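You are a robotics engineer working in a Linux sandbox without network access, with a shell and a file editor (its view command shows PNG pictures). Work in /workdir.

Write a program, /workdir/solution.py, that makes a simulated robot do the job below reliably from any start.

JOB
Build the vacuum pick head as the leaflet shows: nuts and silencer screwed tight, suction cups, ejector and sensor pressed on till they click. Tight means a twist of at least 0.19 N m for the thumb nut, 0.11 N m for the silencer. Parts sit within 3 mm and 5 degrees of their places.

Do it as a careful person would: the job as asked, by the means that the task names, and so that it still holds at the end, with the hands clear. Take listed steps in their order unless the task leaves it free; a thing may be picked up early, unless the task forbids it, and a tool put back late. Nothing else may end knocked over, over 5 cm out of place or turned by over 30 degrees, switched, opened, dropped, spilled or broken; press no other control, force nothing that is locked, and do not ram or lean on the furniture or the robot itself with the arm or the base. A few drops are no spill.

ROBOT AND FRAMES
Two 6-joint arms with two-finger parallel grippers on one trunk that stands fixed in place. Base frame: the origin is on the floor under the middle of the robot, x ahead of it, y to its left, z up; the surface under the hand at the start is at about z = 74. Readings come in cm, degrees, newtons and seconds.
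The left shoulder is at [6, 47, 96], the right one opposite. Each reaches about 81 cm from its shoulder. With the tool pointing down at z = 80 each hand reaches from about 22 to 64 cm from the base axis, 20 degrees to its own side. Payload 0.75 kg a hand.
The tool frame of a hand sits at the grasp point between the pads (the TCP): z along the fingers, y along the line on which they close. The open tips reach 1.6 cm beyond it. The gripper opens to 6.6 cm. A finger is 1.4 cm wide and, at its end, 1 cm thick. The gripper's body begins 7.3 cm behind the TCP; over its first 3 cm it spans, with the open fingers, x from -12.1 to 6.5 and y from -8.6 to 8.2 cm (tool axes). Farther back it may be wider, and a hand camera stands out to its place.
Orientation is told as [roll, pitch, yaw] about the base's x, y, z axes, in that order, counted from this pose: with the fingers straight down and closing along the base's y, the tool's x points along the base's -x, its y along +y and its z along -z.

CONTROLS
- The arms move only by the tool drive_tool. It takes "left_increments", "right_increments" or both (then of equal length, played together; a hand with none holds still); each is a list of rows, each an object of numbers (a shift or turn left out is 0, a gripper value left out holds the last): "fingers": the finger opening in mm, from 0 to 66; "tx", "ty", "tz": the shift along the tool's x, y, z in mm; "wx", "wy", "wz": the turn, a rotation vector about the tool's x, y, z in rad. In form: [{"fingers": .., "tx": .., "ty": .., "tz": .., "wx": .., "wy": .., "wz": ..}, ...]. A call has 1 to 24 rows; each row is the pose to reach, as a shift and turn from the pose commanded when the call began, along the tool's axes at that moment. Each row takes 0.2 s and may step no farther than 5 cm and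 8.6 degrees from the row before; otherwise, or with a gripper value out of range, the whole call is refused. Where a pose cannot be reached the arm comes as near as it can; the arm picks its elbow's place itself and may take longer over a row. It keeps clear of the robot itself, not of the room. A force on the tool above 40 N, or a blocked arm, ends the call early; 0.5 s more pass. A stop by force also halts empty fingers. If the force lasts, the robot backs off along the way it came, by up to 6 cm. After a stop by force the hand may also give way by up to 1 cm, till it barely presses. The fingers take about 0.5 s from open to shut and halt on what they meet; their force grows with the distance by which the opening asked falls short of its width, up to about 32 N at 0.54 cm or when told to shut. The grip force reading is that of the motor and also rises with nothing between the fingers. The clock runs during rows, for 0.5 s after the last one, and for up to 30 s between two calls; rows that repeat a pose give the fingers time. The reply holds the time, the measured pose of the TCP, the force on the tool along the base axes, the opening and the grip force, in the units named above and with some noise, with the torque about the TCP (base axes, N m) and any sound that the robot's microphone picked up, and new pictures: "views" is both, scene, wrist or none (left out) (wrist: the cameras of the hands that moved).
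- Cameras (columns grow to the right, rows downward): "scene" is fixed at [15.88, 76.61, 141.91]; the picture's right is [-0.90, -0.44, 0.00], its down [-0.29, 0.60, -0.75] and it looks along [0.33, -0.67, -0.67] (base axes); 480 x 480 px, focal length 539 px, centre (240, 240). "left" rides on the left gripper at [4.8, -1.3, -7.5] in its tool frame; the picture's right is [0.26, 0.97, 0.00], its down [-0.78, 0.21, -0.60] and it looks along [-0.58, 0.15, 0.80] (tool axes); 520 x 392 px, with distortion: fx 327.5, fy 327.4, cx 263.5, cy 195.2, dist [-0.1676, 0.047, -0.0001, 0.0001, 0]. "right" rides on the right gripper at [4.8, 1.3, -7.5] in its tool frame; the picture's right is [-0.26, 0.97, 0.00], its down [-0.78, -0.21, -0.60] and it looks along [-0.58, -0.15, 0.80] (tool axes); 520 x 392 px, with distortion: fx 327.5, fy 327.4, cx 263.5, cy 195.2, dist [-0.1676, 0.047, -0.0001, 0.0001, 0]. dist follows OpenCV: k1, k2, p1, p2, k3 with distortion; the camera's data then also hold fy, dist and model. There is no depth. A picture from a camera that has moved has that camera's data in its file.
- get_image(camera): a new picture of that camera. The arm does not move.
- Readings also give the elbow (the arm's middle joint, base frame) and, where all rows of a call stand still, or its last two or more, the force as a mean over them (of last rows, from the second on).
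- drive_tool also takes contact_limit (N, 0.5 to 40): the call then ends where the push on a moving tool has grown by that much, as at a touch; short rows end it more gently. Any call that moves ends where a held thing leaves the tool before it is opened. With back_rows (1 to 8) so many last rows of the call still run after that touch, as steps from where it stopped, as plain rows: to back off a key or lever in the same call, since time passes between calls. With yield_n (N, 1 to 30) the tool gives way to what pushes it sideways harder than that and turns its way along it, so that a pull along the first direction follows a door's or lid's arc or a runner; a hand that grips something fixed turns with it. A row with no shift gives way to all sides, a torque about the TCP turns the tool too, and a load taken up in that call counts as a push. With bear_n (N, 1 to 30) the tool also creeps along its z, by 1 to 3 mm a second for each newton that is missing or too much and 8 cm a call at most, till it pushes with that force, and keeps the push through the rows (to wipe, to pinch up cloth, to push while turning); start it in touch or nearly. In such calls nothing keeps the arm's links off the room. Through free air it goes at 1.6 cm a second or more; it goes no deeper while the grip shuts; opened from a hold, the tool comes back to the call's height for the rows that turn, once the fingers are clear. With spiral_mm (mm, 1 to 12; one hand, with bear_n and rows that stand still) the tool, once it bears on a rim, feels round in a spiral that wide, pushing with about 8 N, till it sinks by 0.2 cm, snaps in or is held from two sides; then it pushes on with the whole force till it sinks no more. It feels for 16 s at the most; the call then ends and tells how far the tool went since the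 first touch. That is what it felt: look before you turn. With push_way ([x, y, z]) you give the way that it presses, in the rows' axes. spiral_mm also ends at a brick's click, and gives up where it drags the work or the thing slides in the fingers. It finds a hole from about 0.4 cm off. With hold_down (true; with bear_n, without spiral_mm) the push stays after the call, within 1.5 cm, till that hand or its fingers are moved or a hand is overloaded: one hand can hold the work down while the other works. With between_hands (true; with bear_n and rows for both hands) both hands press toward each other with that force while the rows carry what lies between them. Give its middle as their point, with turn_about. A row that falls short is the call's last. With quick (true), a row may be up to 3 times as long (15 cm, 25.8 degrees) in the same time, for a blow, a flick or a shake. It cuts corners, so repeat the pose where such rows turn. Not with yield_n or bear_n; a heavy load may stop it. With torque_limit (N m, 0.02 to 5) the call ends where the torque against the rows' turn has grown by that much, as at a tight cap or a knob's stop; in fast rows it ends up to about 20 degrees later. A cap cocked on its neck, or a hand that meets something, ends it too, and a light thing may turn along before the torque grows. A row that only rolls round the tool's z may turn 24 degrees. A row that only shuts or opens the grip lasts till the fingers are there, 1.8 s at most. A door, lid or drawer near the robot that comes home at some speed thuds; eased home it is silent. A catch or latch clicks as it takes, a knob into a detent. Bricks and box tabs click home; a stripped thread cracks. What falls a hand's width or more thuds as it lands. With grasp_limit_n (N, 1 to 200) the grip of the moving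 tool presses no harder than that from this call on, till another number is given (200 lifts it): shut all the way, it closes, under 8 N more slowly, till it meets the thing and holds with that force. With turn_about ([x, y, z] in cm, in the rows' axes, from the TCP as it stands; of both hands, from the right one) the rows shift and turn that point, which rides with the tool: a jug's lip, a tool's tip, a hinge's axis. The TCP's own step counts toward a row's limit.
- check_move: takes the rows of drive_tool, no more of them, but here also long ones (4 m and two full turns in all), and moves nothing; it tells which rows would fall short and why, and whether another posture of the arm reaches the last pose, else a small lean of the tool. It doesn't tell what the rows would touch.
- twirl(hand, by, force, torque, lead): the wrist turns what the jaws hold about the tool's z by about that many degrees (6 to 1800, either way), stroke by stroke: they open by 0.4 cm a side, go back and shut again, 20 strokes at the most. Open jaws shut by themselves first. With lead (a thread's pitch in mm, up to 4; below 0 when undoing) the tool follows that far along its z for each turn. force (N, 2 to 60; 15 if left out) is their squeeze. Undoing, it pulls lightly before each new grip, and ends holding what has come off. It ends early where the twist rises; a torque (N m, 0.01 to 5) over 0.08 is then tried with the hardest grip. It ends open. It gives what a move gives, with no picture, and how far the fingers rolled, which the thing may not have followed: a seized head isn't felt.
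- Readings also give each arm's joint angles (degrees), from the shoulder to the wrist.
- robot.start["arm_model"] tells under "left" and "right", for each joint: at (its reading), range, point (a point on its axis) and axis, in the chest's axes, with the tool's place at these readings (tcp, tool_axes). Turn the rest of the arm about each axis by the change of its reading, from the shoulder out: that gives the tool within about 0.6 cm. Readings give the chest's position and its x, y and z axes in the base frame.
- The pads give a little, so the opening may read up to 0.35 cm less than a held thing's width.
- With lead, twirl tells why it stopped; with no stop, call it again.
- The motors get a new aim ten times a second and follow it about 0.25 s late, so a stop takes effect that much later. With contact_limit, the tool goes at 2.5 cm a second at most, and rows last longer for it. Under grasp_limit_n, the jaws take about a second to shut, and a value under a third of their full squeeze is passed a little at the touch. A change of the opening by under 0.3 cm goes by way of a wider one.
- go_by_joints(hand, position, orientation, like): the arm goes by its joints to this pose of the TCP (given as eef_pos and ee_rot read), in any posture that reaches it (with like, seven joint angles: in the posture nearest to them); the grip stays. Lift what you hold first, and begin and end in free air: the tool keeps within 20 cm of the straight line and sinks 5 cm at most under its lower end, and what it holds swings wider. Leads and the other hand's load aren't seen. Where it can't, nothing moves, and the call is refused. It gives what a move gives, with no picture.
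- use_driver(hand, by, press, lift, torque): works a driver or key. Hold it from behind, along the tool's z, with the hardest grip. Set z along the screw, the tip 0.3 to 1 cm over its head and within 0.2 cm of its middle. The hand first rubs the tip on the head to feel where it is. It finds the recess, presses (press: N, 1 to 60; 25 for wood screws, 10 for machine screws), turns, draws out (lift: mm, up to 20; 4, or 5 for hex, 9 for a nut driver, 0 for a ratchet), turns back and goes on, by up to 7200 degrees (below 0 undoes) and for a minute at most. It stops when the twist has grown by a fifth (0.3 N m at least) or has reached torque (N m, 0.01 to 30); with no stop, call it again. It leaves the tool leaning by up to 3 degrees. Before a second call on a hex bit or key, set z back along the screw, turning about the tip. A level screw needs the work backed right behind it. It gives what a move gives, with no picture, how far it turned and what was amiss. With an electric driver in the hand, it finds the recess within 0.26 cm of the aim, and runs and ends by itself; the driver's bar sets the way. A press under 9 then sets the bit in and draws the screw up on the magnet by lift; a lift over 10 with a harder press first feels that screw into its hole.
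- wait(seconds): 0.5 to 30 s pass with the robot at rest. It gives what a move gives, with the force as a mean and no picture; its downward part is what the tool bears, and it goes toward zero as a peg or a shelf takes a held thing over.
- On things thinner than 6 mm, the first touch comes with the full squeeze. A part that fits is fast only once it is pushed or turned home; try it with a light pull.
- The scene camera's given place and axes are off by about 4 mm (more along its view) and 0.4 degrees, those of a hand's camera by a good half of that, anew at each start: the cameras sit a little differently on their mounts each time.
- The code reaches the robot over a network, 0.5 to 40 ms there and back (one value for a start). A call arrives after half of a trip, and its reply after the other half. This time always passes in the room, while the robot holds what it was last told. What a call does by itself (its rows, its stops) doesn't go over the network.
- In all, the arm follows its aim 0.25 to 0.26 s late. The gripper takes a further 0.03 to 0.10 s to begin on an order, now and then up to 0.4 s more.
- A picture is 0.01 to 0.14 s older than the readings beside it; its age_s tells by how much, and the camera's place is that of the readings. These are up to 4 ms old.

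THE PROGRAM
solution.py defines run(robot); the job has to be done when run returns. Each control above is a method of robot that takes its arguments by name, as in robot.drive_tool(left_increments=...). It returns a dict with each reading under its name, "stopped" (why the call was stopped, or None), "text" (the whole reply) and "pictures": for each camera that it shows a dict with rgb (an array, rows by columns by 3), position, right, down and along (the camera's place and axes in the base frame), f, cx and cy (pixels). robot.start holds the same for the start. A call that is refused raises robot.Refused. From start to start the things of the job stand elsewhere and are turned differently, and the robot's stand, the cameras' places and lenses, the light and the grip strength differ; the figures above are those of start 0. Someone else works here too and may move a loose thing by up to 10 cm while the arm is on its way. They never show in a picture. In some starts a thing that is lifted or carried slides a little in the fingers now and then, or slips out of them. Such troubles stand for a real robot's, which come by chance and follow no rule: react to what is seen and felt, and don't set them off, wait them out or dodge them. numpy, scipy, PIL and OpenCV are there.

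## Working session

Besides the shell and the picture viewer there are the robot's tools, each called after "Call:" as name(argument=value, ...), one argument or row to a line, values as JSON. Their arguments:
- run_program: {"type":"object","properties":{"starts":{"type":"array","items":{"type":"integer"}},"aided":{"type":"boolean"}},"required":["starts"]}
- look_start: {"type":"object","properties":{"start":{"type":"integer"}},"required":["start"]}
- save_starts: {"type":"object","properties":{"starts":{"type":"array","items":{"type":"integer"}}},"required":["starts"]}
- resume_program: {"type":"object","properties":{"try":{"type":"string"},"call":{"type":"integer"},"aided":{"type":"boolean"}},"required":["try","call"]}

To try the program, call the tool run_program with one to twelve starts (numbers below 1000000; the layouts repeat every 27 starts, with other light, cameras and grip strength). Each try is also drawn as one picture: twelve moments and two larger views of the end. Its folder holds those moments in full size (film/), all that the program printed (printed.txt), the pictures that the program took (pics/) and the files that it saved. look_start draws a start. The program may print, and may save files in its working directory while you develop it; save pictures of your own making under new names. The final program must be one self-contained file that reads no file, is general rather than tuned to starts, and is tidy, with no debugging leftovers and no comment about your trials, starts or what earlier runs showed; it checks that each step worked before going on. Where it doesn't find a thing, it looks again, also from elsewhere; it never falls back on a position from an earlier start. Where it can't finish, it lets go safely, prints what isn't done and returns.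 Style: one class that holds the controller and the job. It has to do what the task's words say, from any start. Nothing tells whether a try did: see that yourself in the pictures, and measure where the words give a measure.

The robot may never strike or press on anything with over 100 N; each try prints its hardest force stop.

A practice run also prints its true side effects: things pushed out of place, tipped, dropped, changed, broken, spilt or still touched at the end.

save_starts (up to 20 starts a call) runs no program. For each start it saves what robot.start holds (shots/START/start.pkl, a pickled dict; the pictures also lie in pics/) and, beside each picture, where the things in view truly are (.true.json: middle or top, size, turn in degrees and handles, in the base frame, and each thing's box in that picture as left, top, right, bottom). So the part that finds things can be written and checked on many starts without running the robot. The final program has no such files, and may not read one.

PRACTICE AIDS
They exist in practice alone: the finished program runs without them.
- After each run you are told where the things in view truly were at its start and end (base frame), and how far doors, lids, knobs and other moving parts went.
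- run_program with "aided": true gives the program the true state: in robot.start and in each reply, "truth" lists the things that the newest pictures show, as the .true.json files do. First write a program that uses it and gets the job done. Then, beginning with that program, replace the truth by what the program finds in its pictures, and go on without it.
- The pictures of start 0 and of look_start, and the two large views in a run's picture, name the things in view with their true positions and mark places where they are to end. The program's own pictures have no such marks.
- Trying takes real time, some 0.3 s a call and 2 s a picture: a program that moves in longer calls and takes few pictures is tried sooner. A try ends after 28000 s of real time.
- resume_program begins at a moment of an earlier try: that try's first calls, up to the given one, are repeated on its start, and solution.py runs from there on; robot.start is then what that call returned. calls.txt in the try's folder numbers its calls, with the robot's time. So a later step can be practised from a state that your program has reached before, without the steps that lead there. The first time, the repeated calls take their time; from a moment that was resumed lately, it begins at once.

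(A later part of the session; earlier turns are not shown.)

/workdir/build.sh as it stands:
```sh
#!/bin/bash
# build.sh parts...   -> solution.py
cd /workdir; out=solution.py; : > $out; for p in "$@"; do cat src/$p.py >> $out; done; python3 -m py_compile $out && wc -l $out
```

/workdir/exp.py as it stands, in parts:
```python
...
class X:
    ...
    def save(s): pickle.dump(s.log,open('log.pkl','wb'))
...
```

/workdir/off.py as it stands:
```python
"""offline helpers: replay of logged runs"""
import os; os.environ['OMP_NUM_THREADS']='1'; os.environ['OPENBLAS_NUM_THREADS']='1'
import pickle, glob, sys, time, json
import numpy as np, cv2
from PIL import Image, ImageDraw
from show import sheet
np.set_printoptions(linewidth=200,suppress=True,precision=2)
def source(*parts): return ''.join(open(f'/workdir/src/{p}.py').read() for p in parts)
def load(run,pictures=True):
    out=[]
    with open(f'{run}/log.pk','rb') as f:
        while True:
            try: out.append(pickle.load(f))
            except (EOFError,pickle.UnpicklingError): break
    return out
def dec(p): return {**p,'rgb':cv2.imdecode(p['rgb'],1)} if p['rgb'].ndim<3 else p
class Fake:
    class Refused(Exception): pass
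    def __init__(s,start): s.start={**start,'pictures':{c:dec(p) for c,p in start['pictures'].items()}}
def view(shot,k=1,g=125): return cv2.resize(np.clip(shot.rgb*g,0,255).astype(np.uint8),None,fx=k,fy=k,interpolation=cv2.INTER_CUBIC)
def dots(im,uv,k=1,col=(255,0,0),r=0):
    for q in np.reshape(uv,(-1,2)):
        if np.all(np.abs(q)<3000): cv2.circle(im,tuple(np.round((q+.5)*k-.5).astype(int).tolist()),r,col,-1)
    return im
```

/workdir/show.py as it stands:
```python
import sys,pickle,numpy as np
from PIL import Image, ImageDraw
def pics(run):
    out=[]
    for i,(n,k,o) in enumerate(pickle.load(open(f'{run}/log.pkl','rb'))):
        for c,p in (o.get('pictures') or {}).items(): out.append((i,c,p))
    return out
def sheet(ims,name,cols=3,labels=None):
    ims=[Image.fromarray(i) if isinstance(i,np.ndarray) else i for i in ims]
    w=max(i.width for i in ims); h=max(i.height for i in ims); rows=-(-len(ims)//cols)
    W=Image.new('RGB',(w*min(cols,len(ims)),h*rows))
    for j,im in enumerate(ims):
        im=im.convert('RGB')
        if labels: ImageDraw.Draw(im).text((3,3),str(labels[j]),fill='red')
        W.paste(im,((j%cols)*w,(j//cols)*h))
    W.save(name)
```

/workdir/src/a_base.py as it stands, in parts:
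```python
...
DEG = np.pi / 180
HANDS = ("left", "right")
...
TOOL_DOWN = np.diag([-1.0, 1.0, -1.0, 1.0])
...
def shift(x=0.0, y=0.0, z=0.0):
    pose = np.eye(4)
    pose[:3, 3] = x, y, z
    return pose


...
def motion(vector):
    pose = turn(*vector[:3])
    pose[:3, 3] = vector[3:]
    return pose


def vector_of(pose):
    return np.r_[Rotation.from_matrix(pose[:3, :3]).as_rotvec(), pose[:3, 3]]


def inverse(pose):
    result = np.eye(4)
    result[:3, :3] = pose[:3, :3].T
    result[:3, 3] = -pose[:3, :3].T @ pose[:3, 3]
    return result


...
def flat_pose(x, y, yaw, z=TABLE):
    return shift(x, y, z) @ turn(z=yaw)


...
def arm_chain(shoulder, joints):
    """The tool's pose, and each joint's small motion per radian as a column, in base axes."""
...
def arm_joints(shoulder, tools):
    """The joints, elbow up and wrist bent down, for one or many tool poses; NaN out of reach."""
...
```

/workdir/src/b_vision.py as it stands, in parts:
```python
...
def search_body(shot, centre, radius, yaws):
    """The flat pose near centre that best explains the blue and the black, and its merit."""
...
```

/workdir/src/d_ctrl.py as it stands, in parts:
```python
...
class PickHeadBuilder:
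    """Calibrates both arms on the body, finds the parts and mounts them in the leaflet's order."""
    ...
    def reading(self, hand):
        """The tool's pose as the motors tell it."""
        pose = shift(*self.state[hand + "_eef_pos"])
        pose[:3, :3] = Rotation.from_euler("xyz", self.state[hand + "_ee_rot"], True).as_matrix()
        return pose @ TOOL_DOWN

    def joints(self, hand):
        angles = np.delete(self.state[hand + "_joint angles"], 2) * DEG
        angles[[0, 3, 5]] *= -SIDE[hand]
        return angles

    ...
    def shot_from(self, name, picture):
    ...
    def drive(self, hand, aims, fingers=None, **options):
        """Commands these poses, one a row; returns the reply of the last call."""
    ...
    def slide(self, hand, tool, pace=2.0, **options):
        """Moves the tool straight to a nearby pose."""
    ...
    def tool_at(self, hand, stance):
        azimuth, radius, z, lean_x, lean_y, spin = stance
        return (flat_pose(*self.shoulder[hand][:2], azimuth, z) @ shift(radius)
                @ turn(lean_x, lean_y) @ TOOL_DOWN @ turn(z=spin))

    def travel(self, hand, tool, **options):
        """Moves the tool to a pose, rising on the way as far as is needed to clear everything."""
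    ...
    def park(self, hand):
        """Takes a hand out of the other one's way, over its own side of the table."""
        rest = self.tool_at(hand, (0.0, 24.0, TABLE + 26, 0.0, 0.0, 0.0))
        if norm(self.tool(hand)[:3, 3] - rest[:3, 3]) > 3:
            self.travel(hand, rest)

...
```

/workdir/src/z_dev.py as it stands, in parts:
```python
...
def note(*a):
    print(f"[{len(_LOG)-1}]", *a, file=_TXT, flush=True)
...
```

Call:
run_program(
  starts=[0,2],
  aided=true,
)

```text
start 0: the program ran to its end; ended at 454 s after 385 calls; force stops 0; side effects: none; picture: runs/007_start0/film.png
truly, at the start (base frame, cm): pick head body middle [42.7, 2.8, 76.4], turned 79.0 degrees; brass stem middle [36.3, 45.8, 76.6], turned 57.0 degrees; brass stem middle [26.5, 30.7, 76.6], turned -69.0 degrees; brass stem middle [56.9, 16.7, 76.6], turned -136.0 degrees; brass stem middle [29.0, -0.1, 76.6], turned -88.0 degrees; retaining strip middle [52.6, -34.7, 75.6], turned -99.0 degrees; thumb nut middle [49.7, -18.2, 74.7], turned -1.0 degrees; thumb nut middle [29.1, -34.9, 74.7], turned 150.0 degrees; silencer middle [70.4, -22.2, 76.2], turned -45.0 degrees; ejector cartridge middle [55.1, -5.9, 75.6], turned -42.0 degrees; vacuum sensor middle [30.4, -14.1, 75.6], turned 101.0 degrees; suction cup middle [61.2, 12.4, 74.9], turned 105.0 degrees; suction cup middle [26.7, 22.1, 74.9], turned 22.0 degrees; suction cup middle [30.6, 12.4, 74.9], turned 92.0 degrees; suction cup middle [36.3, 32.4, 74.9], turned 152.0 degrees; fitting stand middle [40.5, -27.0, 75.0], turned -90.0 degrees
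truly, at the end (base frame, cm): pick head body middle [42.7, 2.8, 76.4], turned 79.0 degrees; brass stem middle [36.3, 45.8, 76.6], turned 57.0 degrees; brass stem middle [26.5, 30.7, 76.6], turned -69.0 degrees; brass stem middle [56.9, 16.7, 76.6], turned -136.0 degrees; brass stem middle [29.0, -0.1, 76.6], turned -88.0 degrees; retaining strip middle [52.6, -34.7, 75.6], turned -99.0 degrees; thumb nut middle [49.7, -18.2, 74.7], turned -1.0 degrees; silencer middle [70.4, -22.2, 76.2], turned -45.0 degrees; ejector cartridge middle [55.1, -5.9, 75.6], turned -42.0 degrees; suction cup middle [61.2, 12.4, 74.9], turned 105.0 degrees; suction cup middle [26.7, 22.1, 74.9], turned 22.0 degrees; suction cup middle [30.6, 12.4, 74.9], turned 92.0 degrees; fitting stand middle [40.5, -27.0, 75.0], turned -90.0 degrees; strip rest middle [52.6, -34.7, 74.6], turned -99.0 degrees; stem stand middle [45.5, 32.0, 74.9], turned -90.0 degrees

start 2: the program ran to its end; ended at 449 s after 383 calls; force stops 0; side effects: none; picture: runs/007_start2/film.png
truly, at the start (base frame, cm): pick head body middle [53.0, -2.2, 76.4], turned -9.0 degrees; brass stem middle [65.9, 24.4, 76.6], turned -149.0 degrees; brass stem middle [48.2, 48.5, 76.6], turned 15.0 degrees; brass stem middle [48.1, 10.2, 76.6], turned 0.0 degrees; brass stem middle [51.8, 15.3, 76.6], turned 55.0 degrees; retaining strip middle [59.3, -29.1, 75.6], turned -86.0 degrees; thumb nut middle [66.7, -25.0, 74.7], turned -60.0 degrees; thumb nut middle [44.1, -34.6, 74.7], turned 117.0 degrees; silencer middle [46.2, -18.2, 76.8], turned 143.0 degrees; ejector cartridge middle [34.1, 9.5, 75.6], turned 125.0 degrees; vacuum sensor middle [32.2, -24.8, 75.6], turned 104.0 degrees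; suction cup middle [40.2, 42.2, 74.9], turned 1.0 degrees; suction cup middle [71.3, 24.5, 74.9], turned -163.0 degrees; suction cup middle [43.3, 10.1, 74.9], turned -149.0 degrees; suction cup middle [31.9, 32.3, 74.9], turned -69.0 degrees; fitting stand middle [47.2, -21.7, 75.0], turned -100.0 degrees
truly, at the end (base frame, cm): pick head body middle [53.0, -2.2, 76.4], turned -9.0 degrees; brass stem middle [65.9, 24.4, 76.6], turned -149.0 degrees; brass stem middle [48.2, 48.5, 76.6], turned 15.0 degrees; brass stem middle [48.1, 10.2, 76.6], turned 0.0 degrees; brass stem middle [51.8, 15.3, 76.6], turned 55.0 degrees; retaining strip middle [59.3, -29.1, 75.6], turned -86.0 degrees; thumb nut middle [66.7, -25.0, 74.7], turned -60.0 degrees; thumb nut middle [44.1, -34.6, 74.7], turned 117.0 degrees; silencer middle [46.2, -18.2, 76.8], turned 143.0 degrees; ejector cartridge middle [34.1, 9.5, 75.6], turned 125.0 degrees; vacuum sensor middle [32.2, -24.8, 75.6], turned 104.0 degrees; suction cup middle [40.2, 42.2, 74.9], turned 1.0 degrees; suction cup middle [71.3, 24.5, 74.9], turned -163.0 degrees; suction cup middle [43.3, 10.1, 74.9], turned -149.0 degrees; fitting stand middle [47.2, -21.7, 75.0], turned -100.0 degrees; strip rest middle [59.3, -29.1, 74.6], turned -86.0 degrees
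```

```bash
cd /workdir && cut -c1-330 runs/007_start0/notes.txt | head -60; head -5 runs/007_start2/notes.txt | cut -c1-400; tail -1 runs/007_start2/notes.txt
```

```text
[3] body [42.6  3.2] 78.0 {'scene': array([113.71, 117.18, 119.07]), 'right': array([139.08, 141.24, 139.96]), 'left': array([129.27, 126.37, 122.86])}
[58] ok False body [43.01  2.79] 78.68398415582885 [{'name': 'pick head body', 'centre': [42.7, 2.8, 76.4], 'size': [29.0, 11.3, 4.8], 'yaw': 79.0, 'tilt': 0, 'foot_top_z': [74.0, 78.8]}]
[58] mis [1.38 1.29 1.86 1.43 1.41 2.04 1.17 0.03] [(362, np.float64(0.95)), (443, np.float64(0.97)), (374, np.float64(0.96)), (415, np.float64(0.95)), (364, np.float64(0.93)), (357, np.float64(0.99)), (310, np.float64(0.97)), (285, np.float64(0.99))]
[58] left 8 [-0.24  0.18 -0.43  0.38 -0.73  2.23] [-0.36  0.13  0.03] [-0.11  0.17 -0.13] sd [0.25 0.06 0.08 0.03 0.04 0.17 0.05 0.09 0.12] [0.02 0.02 0.01]
[58] right 16 [ 0.19  0.14 -0.19 -0.61 -1.03  2.72] [-0.24  0.03  0.15] [ 0.14  0.11 -0.17] sd [0.15 0.61 1.12 0.27 0.58 0.39 0.11 0.11 0.11] [0.02 0.02 0.01]
[84] settle left [-0.35  0.36 -0.88] False 8 [-0.03  0.14 -0.02]
[87] settle left [ 0.07  0.14 -0.02] True 3 [0.01 0.03 0.05]
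[95] settle left [ 0.01 -0.07  0.05] False 8 [-0.02 -0.01 -0.61]
[97] settle left [-0.02 -0.01 -1.11] True 2 [-0.03 -0.01 -0.05]
[107] settle left [-0.31  0.28 -0.93] False 8 [ 0.   -0.01 -0.25]
[115] settle left [ 0.1  -0.01 -0.25] False 8 [-0.03 -0.08  0.07]
[123] settle left [-0.03 -0.18  0.07] False 8 [-0.12  0.23 -0.17]
[130] settle left [-0.12  0.23 -0.67] True 7 [0.03 0.   0.02]
[133] settle left [-0.34  0.28 -0.84] True 1 [0.03 0.02 0.08]
[141] settle left [0.13 0.02 0.08] False 8 [-0.34  0.38 -0.54]
[149] settle left [-0.34  0.28 -0.54] False 8 [-0.13  0.38 -0.36]
[155] settle left [-0.13  0.38 -0.86] True 6 [-0.02  0.   -0.05]
[165] settle left [-0.29  0.41 -0.73] False 8 [-0.09  0.02 -0.05]
[165] settle left [ 0.01  0.02 -0.05] True 0 [ 0.01  0.02 -0.05]
[173] settle left [ 0.01 -0.08 -0.05] False 8 [-0.06  0.14 -0.59]
[181] settle left [-0.06  0.14 -1.09] False 8 [-0.19  0.15 -0.66]
[191] settle left [-0.43  0.3  -0.51] False 8 [ 0.06  0.38 -0.53]
[199] settle left [ 0.16  0.38 -0.53] False 8 [ 0.07  0.18 -0.31]
[207] settle left [ 0.07  0.08 -0.31] False 8 [-0.24  0.08 -0.45]
[215] settle left [-0.24  0.08 -0.95] False 8 [0.08 0.2  0.  ]
[238] settle right [-0.28 -0.19 -0.78] False 8 [-0.07  0.03  0.03]
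[246] settle right [0.03 0.03 0.03] False 8 [-0.35 -0.11 -0.88]
[254] settle right [-0.35 -0.21 -0.88] False 8 [-0.05  0.01  0.  ]
[262] settle right [-0.05  0.01 -0.5 ] False 8 [ 0.06 -0.18 -0.08]
[272] settle right [-0.14 -0.34 -0.8 ] False 8 [ 0.06 -0.04 -0.02]
[280] settle right [ 0.16 -0.04 -0.02] False 8 [-0.04  0.12 -0.68]
[288] settle right [-0.04  0.02 -0.68] False 8 [-0.   -0.07 -0.03]
[296] settle right [-0.   -0.07 -0.53] False 8 [-0.12 -0.12 -0.81]
[306] settle right [-0.17 -0.17 -0.86] False 8 [-0.15 -0.05 -0.83]
[314] settle right [-0.05 -0.05 -0.83] False 8 [-0.23 -0.08 -0.76]
[320] settle right [-0.23 -0.18 -0.76] True 6 [-0.   -0.03  0.09]
[328] settle right [-0.   -0.03 -0.41] False 8 [-0.02 -0.08  0.04]
[331] settle right [-0.44 -0.12 -0.69] True 1 [-0.03  0.03  0.03]
[339] settle right [0.07 0.03 0.03] False 8 [-0.38 -0.09 -0.77]
[347] settle right [-0.38 -0.19 -0.77] False 8 [-0.32 -0.01 -0.69]
[354] settle right [-0.32 -0.01 -1.19] True 7 [-0.02  0.02 -0.02]
[364] settle right [-0.22 -0.41 -0.91] False 8 [-0.08 -0.28 -0.93]
[369] settle right [ 0.02 -0.28 -0.93] True 5 [-0.   -0.01 -0.01]
[377] settle right [-0.   -0.11 -0.01] False 8 [-0.24 -0.28 -0.95]
[385] settle right [-0.24 -0.28 -1.45] False 8 [-0.38 -0.22 -0.81]
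[385] real 543 s, cpu 14 s
[3] body [52.2 -2.4] -12.00000000000003 {'scene': array([118.97, 135.46, 145.39]), 'right': array([125.13, 130.12, 132.44]), 'left': array([121.23, 120.99, 121.  ])}
[55] ok True body [53.54 -2.45] -9.465430879509574 [{'name': 'pick head body', 'centre': [53.0, -2.2, 76.4], 'size': [29.0, 11.3, 4.8], 'yaw': -9.0, 'tilt': 0, 'foot_top_z': [74.0, 78.8]}]
[55] mis [1.12 1.41 0.87 1.59 0.8  0.63 0.72 1.67 2.18 2.1  2.29 2.01 1.12 1.07] [(345, np.float64(0.95)), (344, np.float64(0.9)), (418, np.float64(0.93)), (343, np.float64(0.92)), (379, np.float64(0.99)), (432, np.float64(0.95)), (357, np.float64(0.95)), (294, np.float64(0.95)), (379, np.float64(0.86)), (395, np.float64(0.86)), (399, np.float64(0.91)), (322, np.float64(0.9)), (304, np.float64(0.9
[55] left 7 [-0.12 -0.48  0.8  -0.24 -2.95 -0.07] [-0.34  0.25  0.21] [0.11 0.08 0.35] sd [0.03 0.06 0.08 0.04 0.04 0.17 0.04 0.1  0.12] [0.02 0.02 0.02]
[55] right 15 [ 0.42  0.09 -0.27 -2.03 -0.69 -0.37] [ 0.04 -0.05 -0.07] [-0.26  0.05  0.15] sd [0.04 0.06 0.07 0.03 0.04 0.13 0.04 0.08 0.1 ] [0.02 0.01 0.01]
[383] real 526 s, cpu 13 s
```

View /workdir/runs/007_start0/film.png

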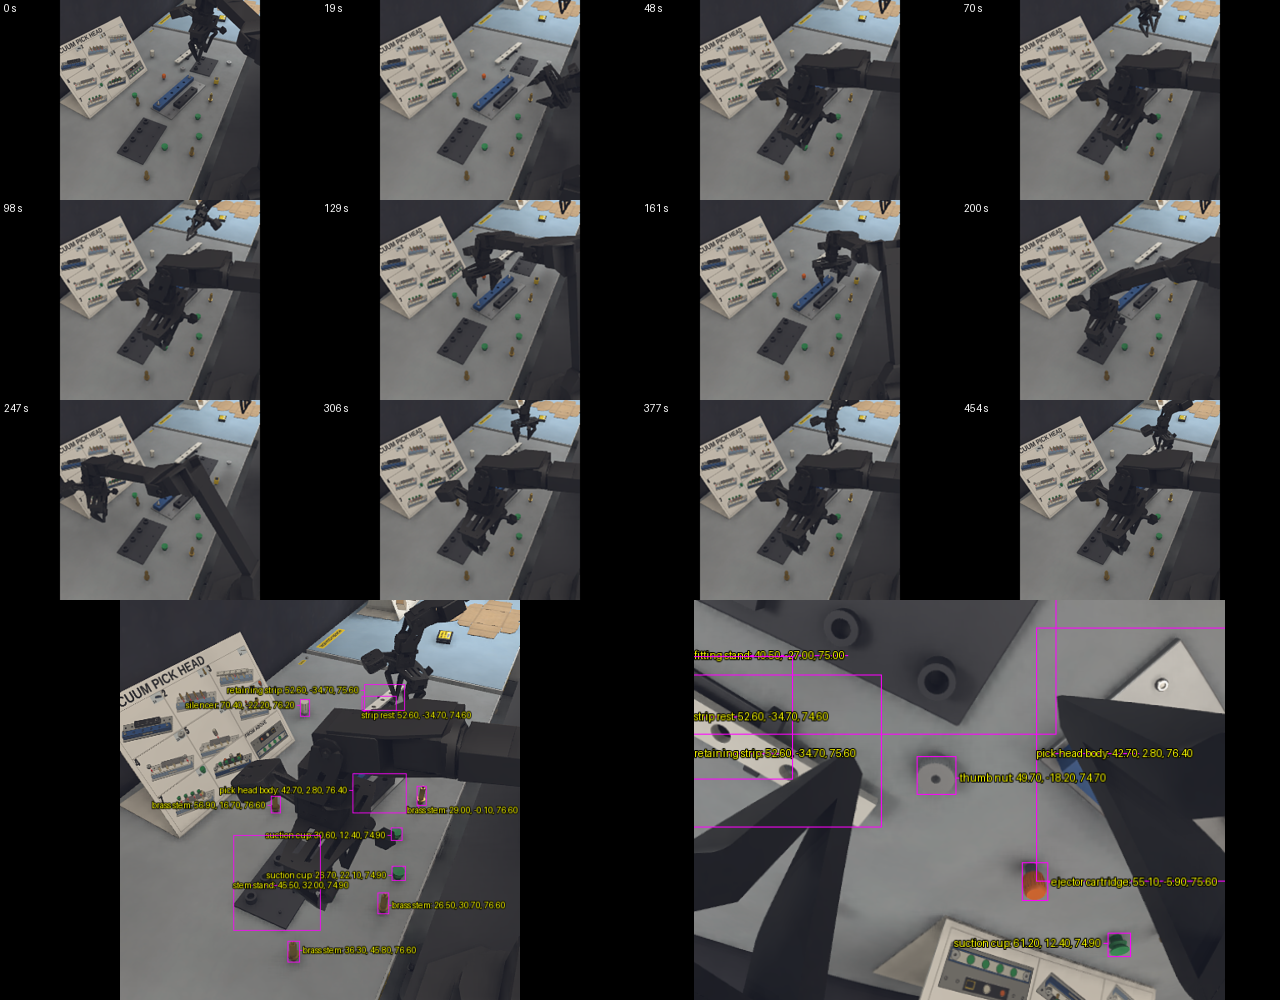

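```bash
cd /workdir && cat > t2.py <<'E'
from off import *
exec(source('a_base','b_vision','d_ctrl'))
PickHeadBuilder.init_job=lambda s:None
run=sys.argv[1]; L=load(run)
b=PickHeadBuilder(Fake(L[0][2]))
rows=[]
for i,(n,k,o) in enumerate(L[1:],1):
    if n!='drive_tool': continue
    h='left' if 'left_increments' in k else 'right'
    r=k[h+'_increments'][-1]
    b.aim[h]=b.aim[h]@motion(np.array([r['wx'],r['wy'],r['wz'],r['tx']/10,r['ty']/10,r['tz']/10]))
    b.state.update(o)
    c=arm_joints(b.shoulder[h],b.aim[h])/DEG; m=arm_joints(b.shoulder[h],b.reading(h))/DEG
    rows.append((i,h,c,m,b.joints(h)/DEG,len(k[h+'_increments']),o['clock']))
a,z=int(sys.argv[2]),int(sys.argv[3])
prev=None
for r in rows:
    if a<=r[0]<=z and prev is not None:
        print(r[0],r[5],'dcmd',r[2]-prev[2],'dm',r[3]-prev[3],'lead',r[2]-r[3], 'dj',r[4]-r[3])
    prev=r
print(L[a][2]['text'])
E
python3 t2.py runs/007_start0 74 110
```

```text
75 9 dcmd [-32.27  16.23  -4.67   0.32  -0.19  -1.02] dm [-32.33  14.51  -4.65   0.77   0.07  -1.2 ] lead [-0.16  0.25  0.25  0.53 -0.41 -0.32] dj [-0.05  0.13 -0.09  0.06  0.05 -0.03]
76 4 dcmd [ 0.03  3.18  3.77 -1.1  -6.24  0.28] dm [-0.04  2.9   3.28 -0.66 -6.26 -0.05] lead [-0.09  0.52  0.73  0.09 -0.39  0.02] dj [-0.    0.13 -0.27  0.02  0.11  0.02]
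77 2 dcmd [-0.    0.72  0.63  0.3   0.    0.48] dm [-0.05  0.84  0.39  0.07 -0.11  0.32] lead [-0.04  0.4   0.97  0.32 -0.28  0.18] dj [ 0.05  0.1  -0.16 -0.04  0.02  0.09]
78 3 dcmd [ 0.25 -2.98  0.24  0.17  0.6   0.  ] dm [ 0.11 -0.85  0.71  0.    0.15  0.11] lead [ 0.11 -1.73  0.5   0.49  0.18  0.07] dj [ 0.04  0.15 -0.17  0.05  0.18 -0.01]
79 2 dcmd [-0.28  2.26 -1.57  0.18  0.    0.  ] dm [-0.    0.04 -0.55  0.17  0.12  0.12] lead [-0.17  0.49 -0.52  0.5   0.05 -0.05] dj [ 0.04  0.11 -0.13 -0.01  0.06  0.07]
80 2 dcmd [-0.03  0.7   0.7   0.   -0.6  -0.4 ] dm [-0.12  0.74 -0.03  0.07 -0.41 -0.15] lead [-0.08  0.45  0.21  0.43 -0.14 -0.3 ] dj [-0.04  0.06 -0.1   0.02  0.07  0.02]
81 3 dcmd [ 0.31 -2.96  0.11 -0.65  0.6  -0.  ] dm [ 0.07 -0.8   0.08 -0.32  0.58  0.01] lead [ 0.16 -1.71  0.23  0.1  -0.12 -0.31] dj [-0.    0.16 -0.18  0.04  0.08  0.01]
82 2 dcmd [ 0.02  2.26  0.    0.3  -0.6   0.  ] dm [ 0.1  -0.02 -0.01 -0.04 -0.48 -0.08] lead [ 0.09  0.57  0.24  0.45 -0.24 -0.23] dj [-0.    0.09 -0.18 -0.02  0.06 -0.01]
83 2 dcmd [-0.3   0.77  0.    0.3   0.6   0.  ] dm [-0.2   0.76  0.07  0.5   0.44 -0.12] lead [-0.02  0.59  0.17  0.24 -0.08 -0.11] dj [ 0.09  0.13 -0.24 -0.02  0.12  0.11]
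84 2 dcmd [ 0.28 -0.   -0.81 -0.6  -0.6   0.  ] dm [ 0.07  0.03 -0.1  -0.38 -0.48 -0.06] lead [ 0.19  0.56 -0.54  0.03 -0.2  -0.05] dj [ 0.02  0.1  -0.15 -0.04  0.1   0.07]
85 2 dcmd [ 0.12  0.13 -0.24  0.3   0.7   0.47] dm [ 0.15  0.05 -0.24 -0.09  0.08  0.19] lead [ 0.16  0.63 -0.53  0.42  0.42  0.23] dj [-0.03  0.15 -0.1   0.05  0.02 -0.02]
86 2 dcmd [-0.33  0.07  0.7   0.28  0.22 -0.  ] dm [-0.02 -0.01  0.08  0.25  0.66  0.36] lead [-0.14  0.71  0.09  0.45 -0.02 -0.13] dj [-0.    0.15 -0.18  0.    0.06  0.12]
87 2 dcmd [ 0.    0.08  0.    0.   -0.82 -0.4 ] dm [-0.06  0.13  0.01  0.05 -0.53 -0.08] lead [-0.08  0.65  0.08  0.4  -0.31 -0.45] dj [ 0.06  0.12 -0.19 -0.05  0.1   0.2 ]
88 2 dcmd [-0.1   0.05 -0.87  0.    0.67 -0.35] dm [-0.04  0.18 -0.61  0.08  0.64 -0.48] lead [-0.14  0.52 -0.18  0.32 -0.27 -0.32] dj [-0.    0.14 -0.08 -0.02 -0.04  0.08]
89 3 dcmd [ 0.   -3.12  0.7  -0.58 -0.6   0.  ] dm [-0.   -1.    0.07 -0.45 -0.64 -0.29] lead [-0.14 -1.61  0.45  0.2  -0.23 -0.02] dj [-0.    0.14 -0.05 -0.07  0.    0.07]
90 3 dcmd [0.   2.27 0.34 0.35 0.6  0.65] dm [-0.07  0.03  0.42  0.13  0.18  0.37] lead [-0.07  0.63  0.37  0.42  0.19  0.26] dj [-0.03  0.11 -0.07 -0.    0.03  0.  ]
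91 2 dcmd [ 0.28  0.83 -1.04  0.22  0.    0.  ] dm [ 0.09  0.99 -0.39  0.13  0.12  0.53] lead [ 0.12  0.47 -0.28  0.5   0.08 -0.27] dj [-0.02  0.11 -0.18 -0.04  0.11 -0.02]
92 3 dcmd [ 0.   -3.1   0.7   0.08 -0.6  -0.47] dm [ 0.08 -1.15  0.08  0.2  -0.42 -0.51] lead [ 0.05 -1.48  0.33  0.38 -0.1  -0.23] dj [ 0.    0.07 -0.06  0.06  0.03 -0.02]
93 3 dcmd [-0.28  2.27  0.23 -0.65  0.6  -0.  ] dm [-0.15 -0.    0.19 -0.42  0.36 -0.07] lead [-0.09  0.79  0.37  0.15  0.13 -0.17] dj [-0.05  0.17 -0.26 -0.02  0.17  0.05]
94 2 dcmd [ 0.28  0.99  0.04  0.3  -0.6  -0.  ] dm [-0.02  1.07  0.07  0.2  -0.2  -0.  ] lead [ 0.21  0.71  0.34  0.24 -0.26 -0.16] dj [-0.03  0.1  -0.23 -0.02  0.07  0.05]
95 3 dcmd [ 0.07 -3.25  0.    0.09  0.6  -0.  ] dm [ 0.11 -0.85 -0.    0.06  0.46 -0.32] lead [ 0.17 -1.69  0.35  0.28 -0.12  0.16] dj [-0.04  0.16 -0.12  0.02  0.11  0.07]
96 3 dcmd [-0.35  2.71  0.28 -0.   -1.35  0.47] dm [-0.11  0.19  0.38  0.01 -1.47  0.59] lead [-0.07  0.83  0.25  0.27 -0.    0.04] dj [-0.03  0.16 -0.2   0.01  0.19  0.08]
97 2 dcmd [ 0.28  1.03 -0.95 -0.    0.6  -0.4 ] dm [ 0.15  1.1  -0.34 -0.09  0.74  0.09] lead [ 0.06  0.76 -0.36  0.35 -0.14 -0.45] dj [ 0.02  0.16 -0.16 -0.    0.15 -0.  ]
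98 6 dcmd [-16.19   7.13 -23.49   0.12  15.33  -0.95] dm [-15.99   7.42 -23.76   0.5   15.18  -1.42] lead [-0.14  0.47 -0.1  -0.03  0.02  0.02] dj [ 0.01  0.14 -0.11 -0.    0.07  0.11]
99 4 dcmd [-0.01  2.43  4.27 -0.38 -6.6   0.35] dm [-0.01  2.21  3.82 -0.14 -6.56  0.14] lead [-0.14  0.69  0.35 -0.27 -0.02  0.23] dj [-0.08  0.12 -0.13  0.04  0.03 -0.02]
100 2 dcmd [ 0.    0.88  0.26 -0.25  0.6   0.32] dm [-0.03  0.82  0.29 -0.33  0.47  0.58] lead [-0.12  0.75  0.32 -0.19  0.11 -0.02] dj [-0.05  0.2  -0.22  0.06  0.06  0.  ]
101 2 dcmd [ 0.29  0.06  0.    0.42 -0.6  -0.43] dm [ 0.29  0.33 -0.1   0.07  0.08  0.07] lead [-0.11  0.48  0.42  0.17 -0.57 -0.52] dj [-0.04  0.07 -0.12 -0.   -0.01  0.03]
102 3 dcmd [-0.28 -3.4   0.07  0.   -0.17 -0.32] dm [-0.29 -0.83  0.02  0.13 -0.19 -0.83] lead [-0.1  -2.1   0.47  0.04 -0.55 -0.01] dj [-0.05  0.1  -0.14  0.07  0.08  0.06]
103 3 dcmd [ 0.28  2.46  0.05 -0.3   0.    0.72] dm [ 0.11  0.06  0.01 -0.1  -0.08  0.64] lead [ 0.07  0.3   0.5  -0.16 -0.47  0.07] dj [-0.06  0.13 -0.15 -0.03  0.06  0.12]
104 2 dcmd [-0.28  0.49  0.   -0.    0.77 -0.  ] dm [-0.11  0.23  0.15  0.02  0.23 -0.01] lead [-0.11  0.56  0.35 -0.18  0.08  0.08] dj [ 0.04  0.1  -0.2  -0.05  0.03  0.04]
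105 2 dcmd [ 0.28  0.27 -1.07  0.   -0.6   0.  ] dm [ 0.1   0.45 -0.69 -0.17 -0.09  0.15] lead [ 0.07  0.37 -0.03 -0.02 -0.44 -0.07] dj [ 0.04  0.15 -0.21  0.01  0.22  0.08]
106 3 dcmd [-0.28 -3.22  0.7   0.3   0.   -0.4 ] dm [-0.15 -0.72 -0.01  0.21 -0.04 -0.21] lead [-0.06 -2.12  0.68  0.07 -0.39 -0.26] dj [-0.01  0.17 -0.2  -0.    0.06  0.09]
107 3 dcmd [ 0.28  2.46  0.58 -0.3  -0.    0.  ] dm [ 0.04 -0.1   1.22  0.03 -0.62 -0.27] lead [ 0.18  0.43  0.04 -0.27  0.23  0.01] dj [ 0.05  0.17 -0.22 -0.03  0.18  0.06]
108 2 dcmd [ 0.12  0.76 -1.51 -0.11  0.74  0.49] dm [ 0.15  0.63 -1.04 -0.07  0.91  0.07] lead [ 0.15  0.57 -0.43 -0.31  0.06  0.43] dj [-0.    0.14 -0.08  0.04  0.08  0.09]
109 2 dcmd [-0.32  0.13  0.7   0.   -0.63  0.23] dm [-0.08 -0.05  0.26 -0.03 -0.71  0.33] lead [-0.08  0.76  0.01 -0.27  0.13  0.33] dj [-0.02  0.19 -0.24 -0.03  0.19 -0.04]
110 2 dcmd [ 0.28  0.19 -0.7   0.    0.6   0.  ] dm [ 0.    0.03 -0.01 -0.01  0.08  0.1 ] lead [ 0.2   0.91 -0.68 -0.26  0.65  0.22] dj [-0.02  0.17 -0.23 -0.02  0.2   0.06]
taken
```

```bash
cd /workdir && cat > t3.py <<'E'
from off import *
L=load('runs/007_start0')
print(L[76][2]['text']); print({k:v for k,v in L[76][2].items() if k not in('text','truth')})
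p=L[0][2]['pictures']['left']; print({k:v for k,v in p.items() if k!='rgb'})
for s in range(0,27,3):
    st=pickle.load(open(f'shots/{s}/start.pkl','rb')); print(s,st['left_eef_pos'],st['left_ee_rot'],st['right_eef_pos'],st['right_ee_rot'])
E
python3 t3.py; grep -n "cmd" exp.py | head
```

```text
clock: 130.2
left_eef_pos: [42.93, 19.93, 86.81]
left_ee_rot: [-0.6, -0.3, -28.5]
left_contact_force: [1.9, -0.6, 2.9]
left_ft_torque: [0.17, 0.09, -0.01]
left_finger_gap: 6.6
left_finger_force: 0.0
left_joint angles: [36.0, 26.7, 0.0, 89.6, 0.6, 63.3, 7.2]
left_elbow: [21.27, 35.88, 120.06]
right_eef_pos: [29.44, -46.84, 100.33]
right_ee_rot: [1.4, -0.4, 2.5]
right_contact_force: [2.8, -0.1, -0.2]
right_ft_torque: [0.03, -0.07, 0.0]
right_finger_gap: 6.6
right_finger_force: 0.0
right_joint angles: [-0.8, -22.8, 0.0, 123.6, 1.4, 78.9, -3.6]
right_elbow: [0.03, -47.27, 125.7]
left joints allow a turn about the tool's z of: [180.0, -160.0]
chest position: [0.01, -0.01, 96.0]
chest axes: [[1.0, 0.0, 0.0], [0.0, 1.0, 0.0], [0.0, 0.0, 1.0]]
{'stopped': None, 'clock': 130.2, 'left_eef_pos': [42.93, 19.93, 86.81], 'left_ee_rot': [-0.6, -0.3, -28.5], 'left_contact_force': [1.9, -0.6, 2.9], 'left_ft_torque': [0.17, 0.09, -0.01], 'left_finger_gap': 6.6, 'left_finger_force': 0.0, 'left_joint angles': [36.0, 26.7, 0.0, 89.6, 0.6, 63.3, 7.2], 'left_elbow': [21.27, 35.88, 120.06], 'right_eef_pos': [29.44, -46.84, 100.33], 'right_ee_rot': [1.4, -0.4, 2.5], 'right_contact_force': [2.8, -0.1, -0.2], 'right_ft_torque': [0.03, -0.07, 0.0], 'right_finger_gap': 6.6, 'right_finger_force': 0.0, 'right_joint angles': [-0.8, -22.8, 0.0, 123.6, 1.4, 78.9, -3.6], 'right_elbow': [0.03, -47.27, 125.7], "left joints allow a turn about the tool's z of": [180.0, -160.0], 'chest position': [0.01, -0.01, 96.0],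 'chest axes': [[1.0, 0.0, 0.0], [0.0, 1.0, 0.0], [0.0, 0.0, 1.0]], 'pictures': {}}
{'position': array([ 27.94,  12.3 , 112.81]), 'right': array([-0.25,  0.97,  0.01]), 'down': array([0.78, 0.2 , 0.59]), 'along': array([ 0.57,  0.16, -0.8 ]), 'f': 327.5, 'cx': 263.5, 'cy': 195.2, 'fy': 327.4, 'dist': array([-0.17,  0.05, -0.  ,  0.  ,  0.  ]), 'model': 'radial', 'age_s': 0.035}
0 [32.7, 13.66, 105.23] [0.6, 0.4, -0.1] [39.9, -12.4, 95.55] [-0.6, 0.4, 0.0]
3 [26.75, 11.31, 106.86] [0.6, 0.3, -0.1] [32.41, -14.28, 106.22] [-0.6, 0.5, 0.1]
6 [33.59, 11.2, 103.2] [0.6, 0.4, -0.1] [36.45, -20.51, 102.44] [-0.4, 0.6, 0.0]
9 [28.14, 7.06, 105.65] [0.7, 0.3, -0.1] [38.97, -23.12, 101.88] [-0.5, 0.5, 0.1]
12 [33.82, 10.53, 100.53] [0.6, 0.4, -0.1] [38.6, -22.59, 101.4] [-0.4, 0.5, 0.0]
15 [40.66, 33.4, 100.91] [0.2, 0.7, -0.1] [35.23, -3.15, 98.4] [-0.6, 0.4, 0.2]
18 [32.87, 13.25, 103.46] [0.7, 0.2, 0.0] [27.81, -8.18, 105.84] [-0.6, 0.3, 0.0]
21 [35.39, 1.91, 99.84] [0.8, 0.5, -0.1] [41.57, -40.37, 101.77] [-0.1, 0.4, 0.1]
24 [32.15, 14.91, 106.51] [0.5, 0.5, -0.1] [27.83, -8.11, 107.39] [-0.6, 0.3, 0.1]
8:        s.cmd={h:s.pose(h) for h in SH}
21:        if o: s.cmd[h]=M.copy()
24:        D=inv(s.cmd[h])@M; w=rvec(D[:3,:3]); t=D[:3,3]
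34:        if o: s.cmd[h]=M.copy()
43:    q0=ik(h,x.cmd[h]); M1=fk(h,qc); n=1
52:            D=inv(x.cmd[h])@M; r=dict(zip(('tx','ty','tz','wx','wy','wz'),[*map(float,D[:3,3]*10),*map(float,rvec(D[:3,:3]))]))
55:        o=x.call('drive_tool',False,**{h+'_increments':rows},**k); x.cmd[h]=part[-1]; o['cmd']=(h,ik(h,x.cmd[h]))
```

```bash
cd /workdir && cat > t2.py <<'E'
from off import *
exec(source('a_base','b_vision','d_ctrl'))
from scipy.optimize import least_squares
PickHeadBuilder.init_job=lambda s:None
for run in sys.argv[1:]:
  L=load(run)
  b=PickHeadBuilder(Fake(L[0][2]))
  for h in HANDS:
    j=arm_joints(b.shoulder[h],b.reading(h)); j[1]-=.72*DEG; p=arm_chain(b.shoulder[h],j)[0]; p[:3,:3]=TOOL_DOWN[:3,:3]; b.aim[h]=p
  cl=[[]]
  for i,(n,k,o) in enumerate(L[1:],1):
    if n!='drive_tool': continue
    h='left' if 'left_increments' in k else 'right'
    r=k[h+'_increments'][-1]
    b.aim[h]=b.aim[h]@motion(np.array([r['wx'],r['wy'],r['wz'],r['tx']/10,r['ty']/10,r['tz']/10]))
    b.state.update(o)
    c=arm_joints(b.shoulder[h],b.aim[h])/DEG; m=arm_joints(b.shoulder[h],b.reading(h))/DEG
    if len(k[h+'_increments'])>4: cl.append([])
    cl[-1].append((h,c,m))
  for C in cl:
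    if len(C)<12: continue
    c=np.array([x[1] for x in C]); m=np.array([x[2] for x in C]); out=[]
    for j in range(6):
        def f(p):
            q=m[0,j]; r=[]
            for k in range(1,len(c)):
                q=np.clip(q,c[k,j]-p[1],c[k,j]-p[0]); r.append(q-m[k,j])
            return np.array(r)
        l=c[:,j]-m[:,j]; s=least_squares(f,[np.percentile(l,15),np.percentile(l,85)]); out.append((*s.x,np.std(s.fun)))
    out=np.array(out); r=30.59*np.sin((m[0,1]+11.31)*DEG)+30*np.sin((m[0,1]+m[0,2])*DEG)
    print(run[-2:],C[0][0][0],'r %.0f'%r,'lo',out[:,0],'hi',out[:,1],'w',out[:,1]-out[:,0],'sd',out[:,2])
E
python3 t2.py runs/007_start0 runs/007_start2
```

```text
t0 l r 46 lo [-0.07 -2.36 -0.44 -0.17 -0.24 -0.12] hi [ 0.24 -0.11  0.67  0.1   0.    0.12] w [0.31 2.25 1.12 0.27 0.24 0.25] sd [0.06 0.12 0.17 0.08 0.15 0.16]
t0 l r 52 lo [-0.1  -2.79 -0.38 -0.26 -0.22 -0.2 ] hi [ 0.12 -0.14  0.37  0.08  0.12  0.08] w [0.23 2.65 0.75 0.34 0.34 0.28] sd [0.07 0.17 0.22 0.1  0.26 0.18]
t0 l r 35 lo [-0.11 -2.08 -0.5   0.03 -0.31 -0.22] hi [ 0.41 -0.04  0.45  0.42  0.31  0.13] w [0.52 2.04 0.95 0.39 0.61 0.35] sd [0.17 0.14 0.12 0.18 0.18 0.24]
t0 l r 37 lo [-0.17 -1.9  -0.52 -0.26 -0.08 -0.17] hi [0.11 0.05 0.32 0.02 0.27 0.08] w [0.28 1.95 0.84 0.28 0.34 0.25] sd [0.08 0.1  0.14 0.1  0.13 0.14]
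t0 l r 54 lo [-0.03 -3.07 -0.14  0.05 -0.45 -0.1 ] hi [ 0.25 -0.51  0.84  0.4  -0.04  0.04] w [0.28 2.56 0.97 0.35 0.41 0.14] sd [0.06 0.17 0.23 0.12 0.21 0.11]
t0 r r 41 lo [-0.12 -1.81 -0.59 -0.35 -0.03  0.11] hi [ 0.17  0.18  0.18 -0.11  0.28  0.31] w [0.29 1.99 0.77 0.24 0.31 0.2 ] sd [0.08 0.12 0.11 0.1  0.13 0.15]
t0 r r 50 lo [-0.13 -2.23 -0.57 -0.28 -0.13 -0.09] hi [ 0.11  0.1   0.11 -0.01  0.34  0.21] w [0.24 2.33 0.68 0.27 0.47 0.31] sd [0.07 0.16 0.25 0.12 0.24 0.16]
t0 r r 48 lo [-0.14 -2.21 -0.48 -0.07 -0.08 -0.07] hi [ 0.12 -0.    0.1  -0.03  0.2   0.21] w [0.26 2.21 0.58 0.03 0.28 0.27] sd [0.05 0.12 0.1  0.01 0.16 0.13]
t0 r r 38 lo [-0.15 -1.85 -0.46 -0.43 -0.18  0.01] hi [ 0.13  0.09  0.31 -0.19  0.27  0.37] w [0.28 1.94 0.77 0.24 0.45 0.36] sd [0.09 0.16 0.19 0.09 0.17 0.16]
t0 r r 44 lo [-0.11 -2.07 -0.4  -0.01 -0.09 -0.03] hi [0.11 0.06 0.21 0.1  0.17 0.09] w [0.22 2.13 0.61 0.1  0.27 0.12] sd [0.07 0.15 0.18 0.1  0.19 0.08]
t2 l r 46 lo [-0.04 -2.48 -0.18 -0.03 -0.15 -0.07] hi [ 0.2  -0.1   0.44  0.07  0.08 -0.02] w [0.24 2.38 0.61 0.1  0.23 0.05] sd [0.06 0.12 0.14 0.09 0.16 0.12]
t2 l r 52 lo [-0.12 -2.91 -0.14 -0.24 -0.11 -0.21] hi [ 0.15 -0.22  0.44 -0.04  0.05  0.03] w [0.28 2.69 0.58 0.2  0.16 0.24] sd [0.06 0.11 0.22 0.11 0.21 0.14]
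t2 l r 36 lo [-0.06 -1.98 -0.35  0.19  0.03 -0.42] hi [0.19 0.02 0.37 0.49 0.28 0.01] w [0.24 2.   0.72 0.3  0.25 0.43] sd [0.07 0.14 0.16 0.15 0.17 0.17]
t2 l r 37 lo [-0.24 -2.02 -0.36 -0.17  0.01 -0.24] hi [ 0.14 -0.05  0.42 -0.06  0.26  0.07] w [0.38 1.97 0.78 0.11 0.25 0.31] sd [0.1  0.2  0.17 0.12 0.13 0.21]
t2 l r 54 lo [ 0.   -3.07  0.04  0.22 -0.29 -0.08] hi [ 0.25 -0.35  0.58  0.31 -0.08  0.05] w [0.25 2.72 0.54 0.09 0.21 0.14] sd [0.07 0.13 0.19 0.09 0.19 0.11]
t2 r r 42 lo [-0.14 -2.26 -0.48 -0.31 -0.15  0.05] hi [ 0.04 -0.12  0.41 -0.05  0.17  0.19] w [0.19 2.14 0.89 0.26 0.32 0.14] sd [0.08 0.12 0.18 0.13 0.16 0.19]
t2 r r 51 lo [-0.24 -2.62 -0.31 -0.21 -0.24 -0.14] hi [ 0.05 -0.25  0.39 -0.09  0.02  0.1 ] w [0.28 2.37 0.7  0.11 0.26 0.24] sd [0.07 0.13 0.17 0.11 0.18 0.12]
t2 r r 48 lo [-0.18 -2.67 -0.35 -0.11 -0.36 -0.18] hi [ 0.06 -0.25  0.6  -0.03  0.04  0.05] w [0.23 2.42 0.95 0.08 0.4  0.23] sd [0.06 0.14 0.19 0.12 0.18 0.1 ]
t2 r r 38 lo [-0.29 -2.24 -0.37 -0.34 -0.22 -0.1 ] hi [-0.07 -0.16  0.42 -0.13  0.11  0.05] w [0.22 2.08 0.79 0.21 0.33 0.15] sd [0.11 0.15 0.2  0.14 0.17 0.21]
t2 r r 44 lo [-0.22 -2.47 -0.19 -0.02 -0.21 -0.15] hi [-0.02 -0.18  0.55  0.12  0.04 -0.05] w [0.21 2.29 0.74 0.14 0.25 0.1 ] sd [0.05 0.15 0.21 0.12 0.19 0.1 ]
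```

```bash
cd /workdir && cat > t3.py <<'E'
from off import *
L=load('runs/007_start0')
for i in range(76,96):
    o=L[i][2]; print(i,o['right_eef_pos'],o['right_ee_rot'],o['right_joint angles'],'|',o['left_eef_pos'],o['left_ee_rot'],o['left_joint angles'])
E
python3 t3.py
```

```text
76 [29.44, -46.84, 100.33] [1.4, -0.4, 2.5] [-0.8, -22.8, 0.0, 123.6, 1.4, 78.9, -3.6] | [42.93, 19.93, 86.81] [-0.6, -0.3, -28.5] [36.0, 26.7, 0.0, 89.6, 0.6, 63.3, 7.2]
77 [29.44, -46.84, 100.34] [1.4, -0.4, 2.5] [-0.8, -22.8, 0.0, 123.6, 1.4, 78.9, -3.6] | [42.65, 20.11, 85.96] [-0.4, 0.8, -28.9] [36.0, 27.5, 0.0, 90.1, 0.6, 63.1, 6.8]
78 [29.43, -46.84, 100.34] [1.4, -0.4, 2.5] [-0.8, -22.8, 0.0, 123.6, 1.4, 78.9, -3.6] | [42.44, 20.37, 86.31] [-0.4, 0.8, -28.9] [35.9, 26.7, 0.0, 90.8, 0.5, 63.4, 6.8]
79 [29.43, -46.84, 100.34] [1.4, -0.4, 2.5] [-0.8, -22.8, 0.0, 123.6, 1.4, 78.9, -3.6] | [42.69, 20.25, 86.53] [-0.3, 0.4, -29.1] [35.9, 26.7, 0.0, 90.3, 0.4, 63.4, 6.6]
80 [29.42, -46.84, 100.34] [1.4, -0.4, 2.5] [-0.8, -22.8, 0.0, 123.6, 1.4, 79.0, -3.6] | [42.67, 20.17, 85.95] [-0.2, 0.7, -29.1] [36.1, 27.4, 0.0, 90.3, 0.3, 63.0, 6.8]
81 [29.42, -46.84, 100.35] [1.4, -0.4, 2.5] [-0.8, -22.9, 0.0, 123.6, 1.4, 79.0, -3.6] | [42.55, 20.2, 86.55] [-0.5, 0.6, -28.9] [36.0, 26.7, 0.0, 90.3, 0.6, 63.6, 6.8]
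82 [29.41, -46.84, 100.35] [1.4, -0.4, 2.5] [-0.8, -22.9, 0.0, 123.6, 1.4, 79.0, -3.6] | [42.73, 20.15, 86.57] [-0.6, 0.1, -28.7] [35.9, 26.6, 0.0, 90.3, 0.7, 63.1, 6.9]
83 [29.41, -46.84, 100.35] [1.4, -0.4, 2.5] [-0.8, -22.9, 0.0, 123.6, 1.4, 79.0, -3.6] | [42.47, 20.34, 85.94] [0.0, 1.3, -29.0] [36.0, 27.4, 0.0, 90.3, 0.2, 63.6, 6.9]
84 [29.41, -46.84, 100.35] [1.4, -0.4, 2.5] [-0.8, -22.9, 0.0, 123.7, 1.4, 79.0, -3.6] | [42.61, 20.16, 85.96] [-0.4, 0.8, -28.7] [36.0, 27.4, 0.0, 90.3, 0.6, 63.1, 7.0]
85 [29.4, -46.84, 100.36] [1.4, -0.4, 2.5] [-0.8, -22.9, 0.0, 123.7, 1.4, 79.0, -3.6] | [42.75, 20.17, 86.03] [-0.5, 0.7, -28.7] [35.9, 27.5, 0.0, 90.1, 0.6, 63.1, 6.9]
86 [29.4, -46.84, 100.36] [1.4, -0.4, 2.5] [-0.8, -22.9, 0.0, 123.7, 1.4, 79.0, -3.6] | [42.56, 20.38, 86.0] [-0.2, 1.4, -29.2] [35.9, 27.5, 0.0, 90.1, 0.4, 63.8, 6.4]
87 [29.4, -46.84, 100.36] [1.4, -0.4, 2.5] [-0.8, -22.9, 0.0, 123.7, 1.4, 79.0, -3.6] | [42.67, 20.26, 85.89] [-0.2, 1.0, -29.2] [35.9, 27.6, 0.0, 90.1, 0.4, 63.3, 6.4]
88 [29.4, -46.84, 100.37] [1.4, -0.4, 2.5] [-0.8, -22.9, 0.0, 123.7, 1.4, 79.0, -3.6] | [42.75, 20.19, 86.03] [-0.1, 1.2, -28.8] [36.0, 27.8, 0.0, 89.6, 0.3, 63.8, 7.0]
89 [29.38, -46.83, 100.4] [1.4, -0.4, 2.5] [-0.8, -22.9, 0.0, 123.7, 1.4, 79.0, -3.6] | [42.95, 19.87, 86.79] [-0.7, -0.3, -28.3] [36.0, 26.8, 0.0, 89.7, 0.8, 63.2, 7.3]
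90 [29.38, -46.83, 100.4] [1.4, -0.4, 2.5] [-0.8, -23.0, 0.0, 123.7, 1.4, 79.0, -3.6] | [42.69, 20.04, 86.57] [-0.5, 0.3, -28.8] [36.1, 26.8, 0.0, 90.1, 0.6, 63.4, 7.0]
91 [29.38, -46.83, 100.41] [1.4, -0.4, 2.5] [-0.8, -23.0, 0.0, 123.7, 1.4, 79.0, -3.6] | [42.77, 20.12, 85.96] [-0.3, 1.0, -29.3] [36.0, 27.8, 0.0, 89.6, 0.5, 63.6, 6.5]
92 [29.38, -46.83, 100.41] [1.4, -0.4, 2.5] [-0.8, -23.0, 0.0, 123.7, 1.4, 79.0, -3.6] | [43.08, 20.05, 86.84] [-0.3, -0.5, -28.8] [35.9, 26.6, 0.0, 89.8, 0.2, 63.1, 7.0]
93 [29.37, -46.83, 100.42] [1.4, -0.5, 2.5] [-0.8, -23.0, 0.0, 123.7, 1.4, 79.0, -3.6] | [42.74, 19.99, 86.75] [-0.6, 0.1, -28.7] [36.1, 26.7, 0.0, 89.8, 0.7, 63.6, 7.0]
94 [29.37, -46.82, 100.42] [1.4, -0.5, 2.5] [-0.8, -23.0, 0.0, 123.7, 1.4, 79.0, -3.6] | [42.65, 20.12, 85.87] [-0.3, 1.0, -28.8] [36.1, 27.7, 0.0, 89.9, 0.5, 63.3, 7.0]
95 [29.37, -46.82, 100.42] [1.4, -0.5, 2.5] [-0.8, -23.0, 0.0, 123.7, 1.4, 79.0, -3.6] | [42.7, 20.21, 86.55] [-0.3, 0.6, -28.4] [36.0, 26.9, 0.0, 90.0, 0.4, 63.8, 7.3]
```

```bash
cd /workdir && cat > src/x_step.py <<'E'

    def init_job(self): pass
    def way_is_clear(self, hand, tools): return tools[:, 2, 3].min() > 84

def run(robot):
    b = PickHeadBuilder(robot); h = "left"
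    b.park("right")
    t = b.tool_at(h, (-40*DEG, 50, 92, 0, 0, 0)); b.travel(h, t); b.slide(h, shift(z=-3) @ t)
    def steps(name, d, n):
        out = []; p0 = b.reading(h); a0 = b.aim[h]
        for i in range(n):
            b.drive(h, [b.aim[h] @ motion(np.array(d))])
            out.append(vector_of(inverse(p0) @ b.reading(h)) * (1/DEG, 1/DEG, 1/DEG, 10, 10, 10))
        note(name); 
        for r in np.array(out).T: note("   ", np.array2string(r, precision=1))
    steps("spin +.08deg", (0, 0, .08*DEG, 0, 0, 0), 16)
    steps("y +.3mm", (0, 0, 0, 0, .03, 0), 20)
    steps("y -.3mm", (0, 0, 0, 0, -.03, 0), 20)
    steps("x +.3mm", (0, 0, 0, .03, 0, 0), 20)
    steps("x -.3mm", (0, 0, 0, -.03, 0, 0), 20)
    steps("z +.5mm", (0, 0, 0, 0, 0, .05), 20)
    steps("rest", (0, 0, 0, 0, 0, 0), 8)
E
./build.sh a_base b_vision d_ctrl x_step z_dev
cat > t3.py <<'E'
from off import *
exec(source('a_base','b_vision','d_ctrl'))
PickHeadBuilder.init_job=lambda s:None
L=load('runs/007_start0'); b=PickHeadBuilder(Fake(L[0][2])); b.body=flat_pose(43,2.8,78.7*DEG)
ims=[]
for i,(n,k,o) in enumerate(L[:59]):
    b.state.update(o)
    if n=='get_image' and k['camera']=='right':
        s=b.shot_from('right',dec(o['pictures']['right']))
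        rough,m=search_body(s,b.body[:3,3],12,78.7*DEG+np.arange(-12,13,3)*DEG); print(i,round(m,2),rough[:2,3])
        ims.append(Image.fromarray(view(s)).resize((260,196)))
W=Image.new('RGB',(260*4,196*4))
for i,im in enumerate(ims[:16]): W.paste(im,(i%4*260,i//4*196))
W.save('tmp/a.png')
E
python3 t3.py
```

```text
844 solution.py
25 0.03 [32.6 -8.4]
27 0.02 [31.  -9.2]
29 0.06 [42.2  2. ]
31 0.2 [41.8  2.8]
33 -0.08 [31.  -9.2]
35 -0.08 [31.  -9.2]
37 0.02 [54.6 -8.4]
39 0.38 [41.4  2.8]
41 0.11 [42.2  5.6]
43 0.34 [42.2  4.4]
45 0.61 [42.6  6.4]
47 -0.0 [41.8  3.6]
49 -0.14 [41.4  1.6]
51 -0.1 [41.8  1.6]
53 0.64 [42.2  0.4]
58 0.32 [43.  6.]
```

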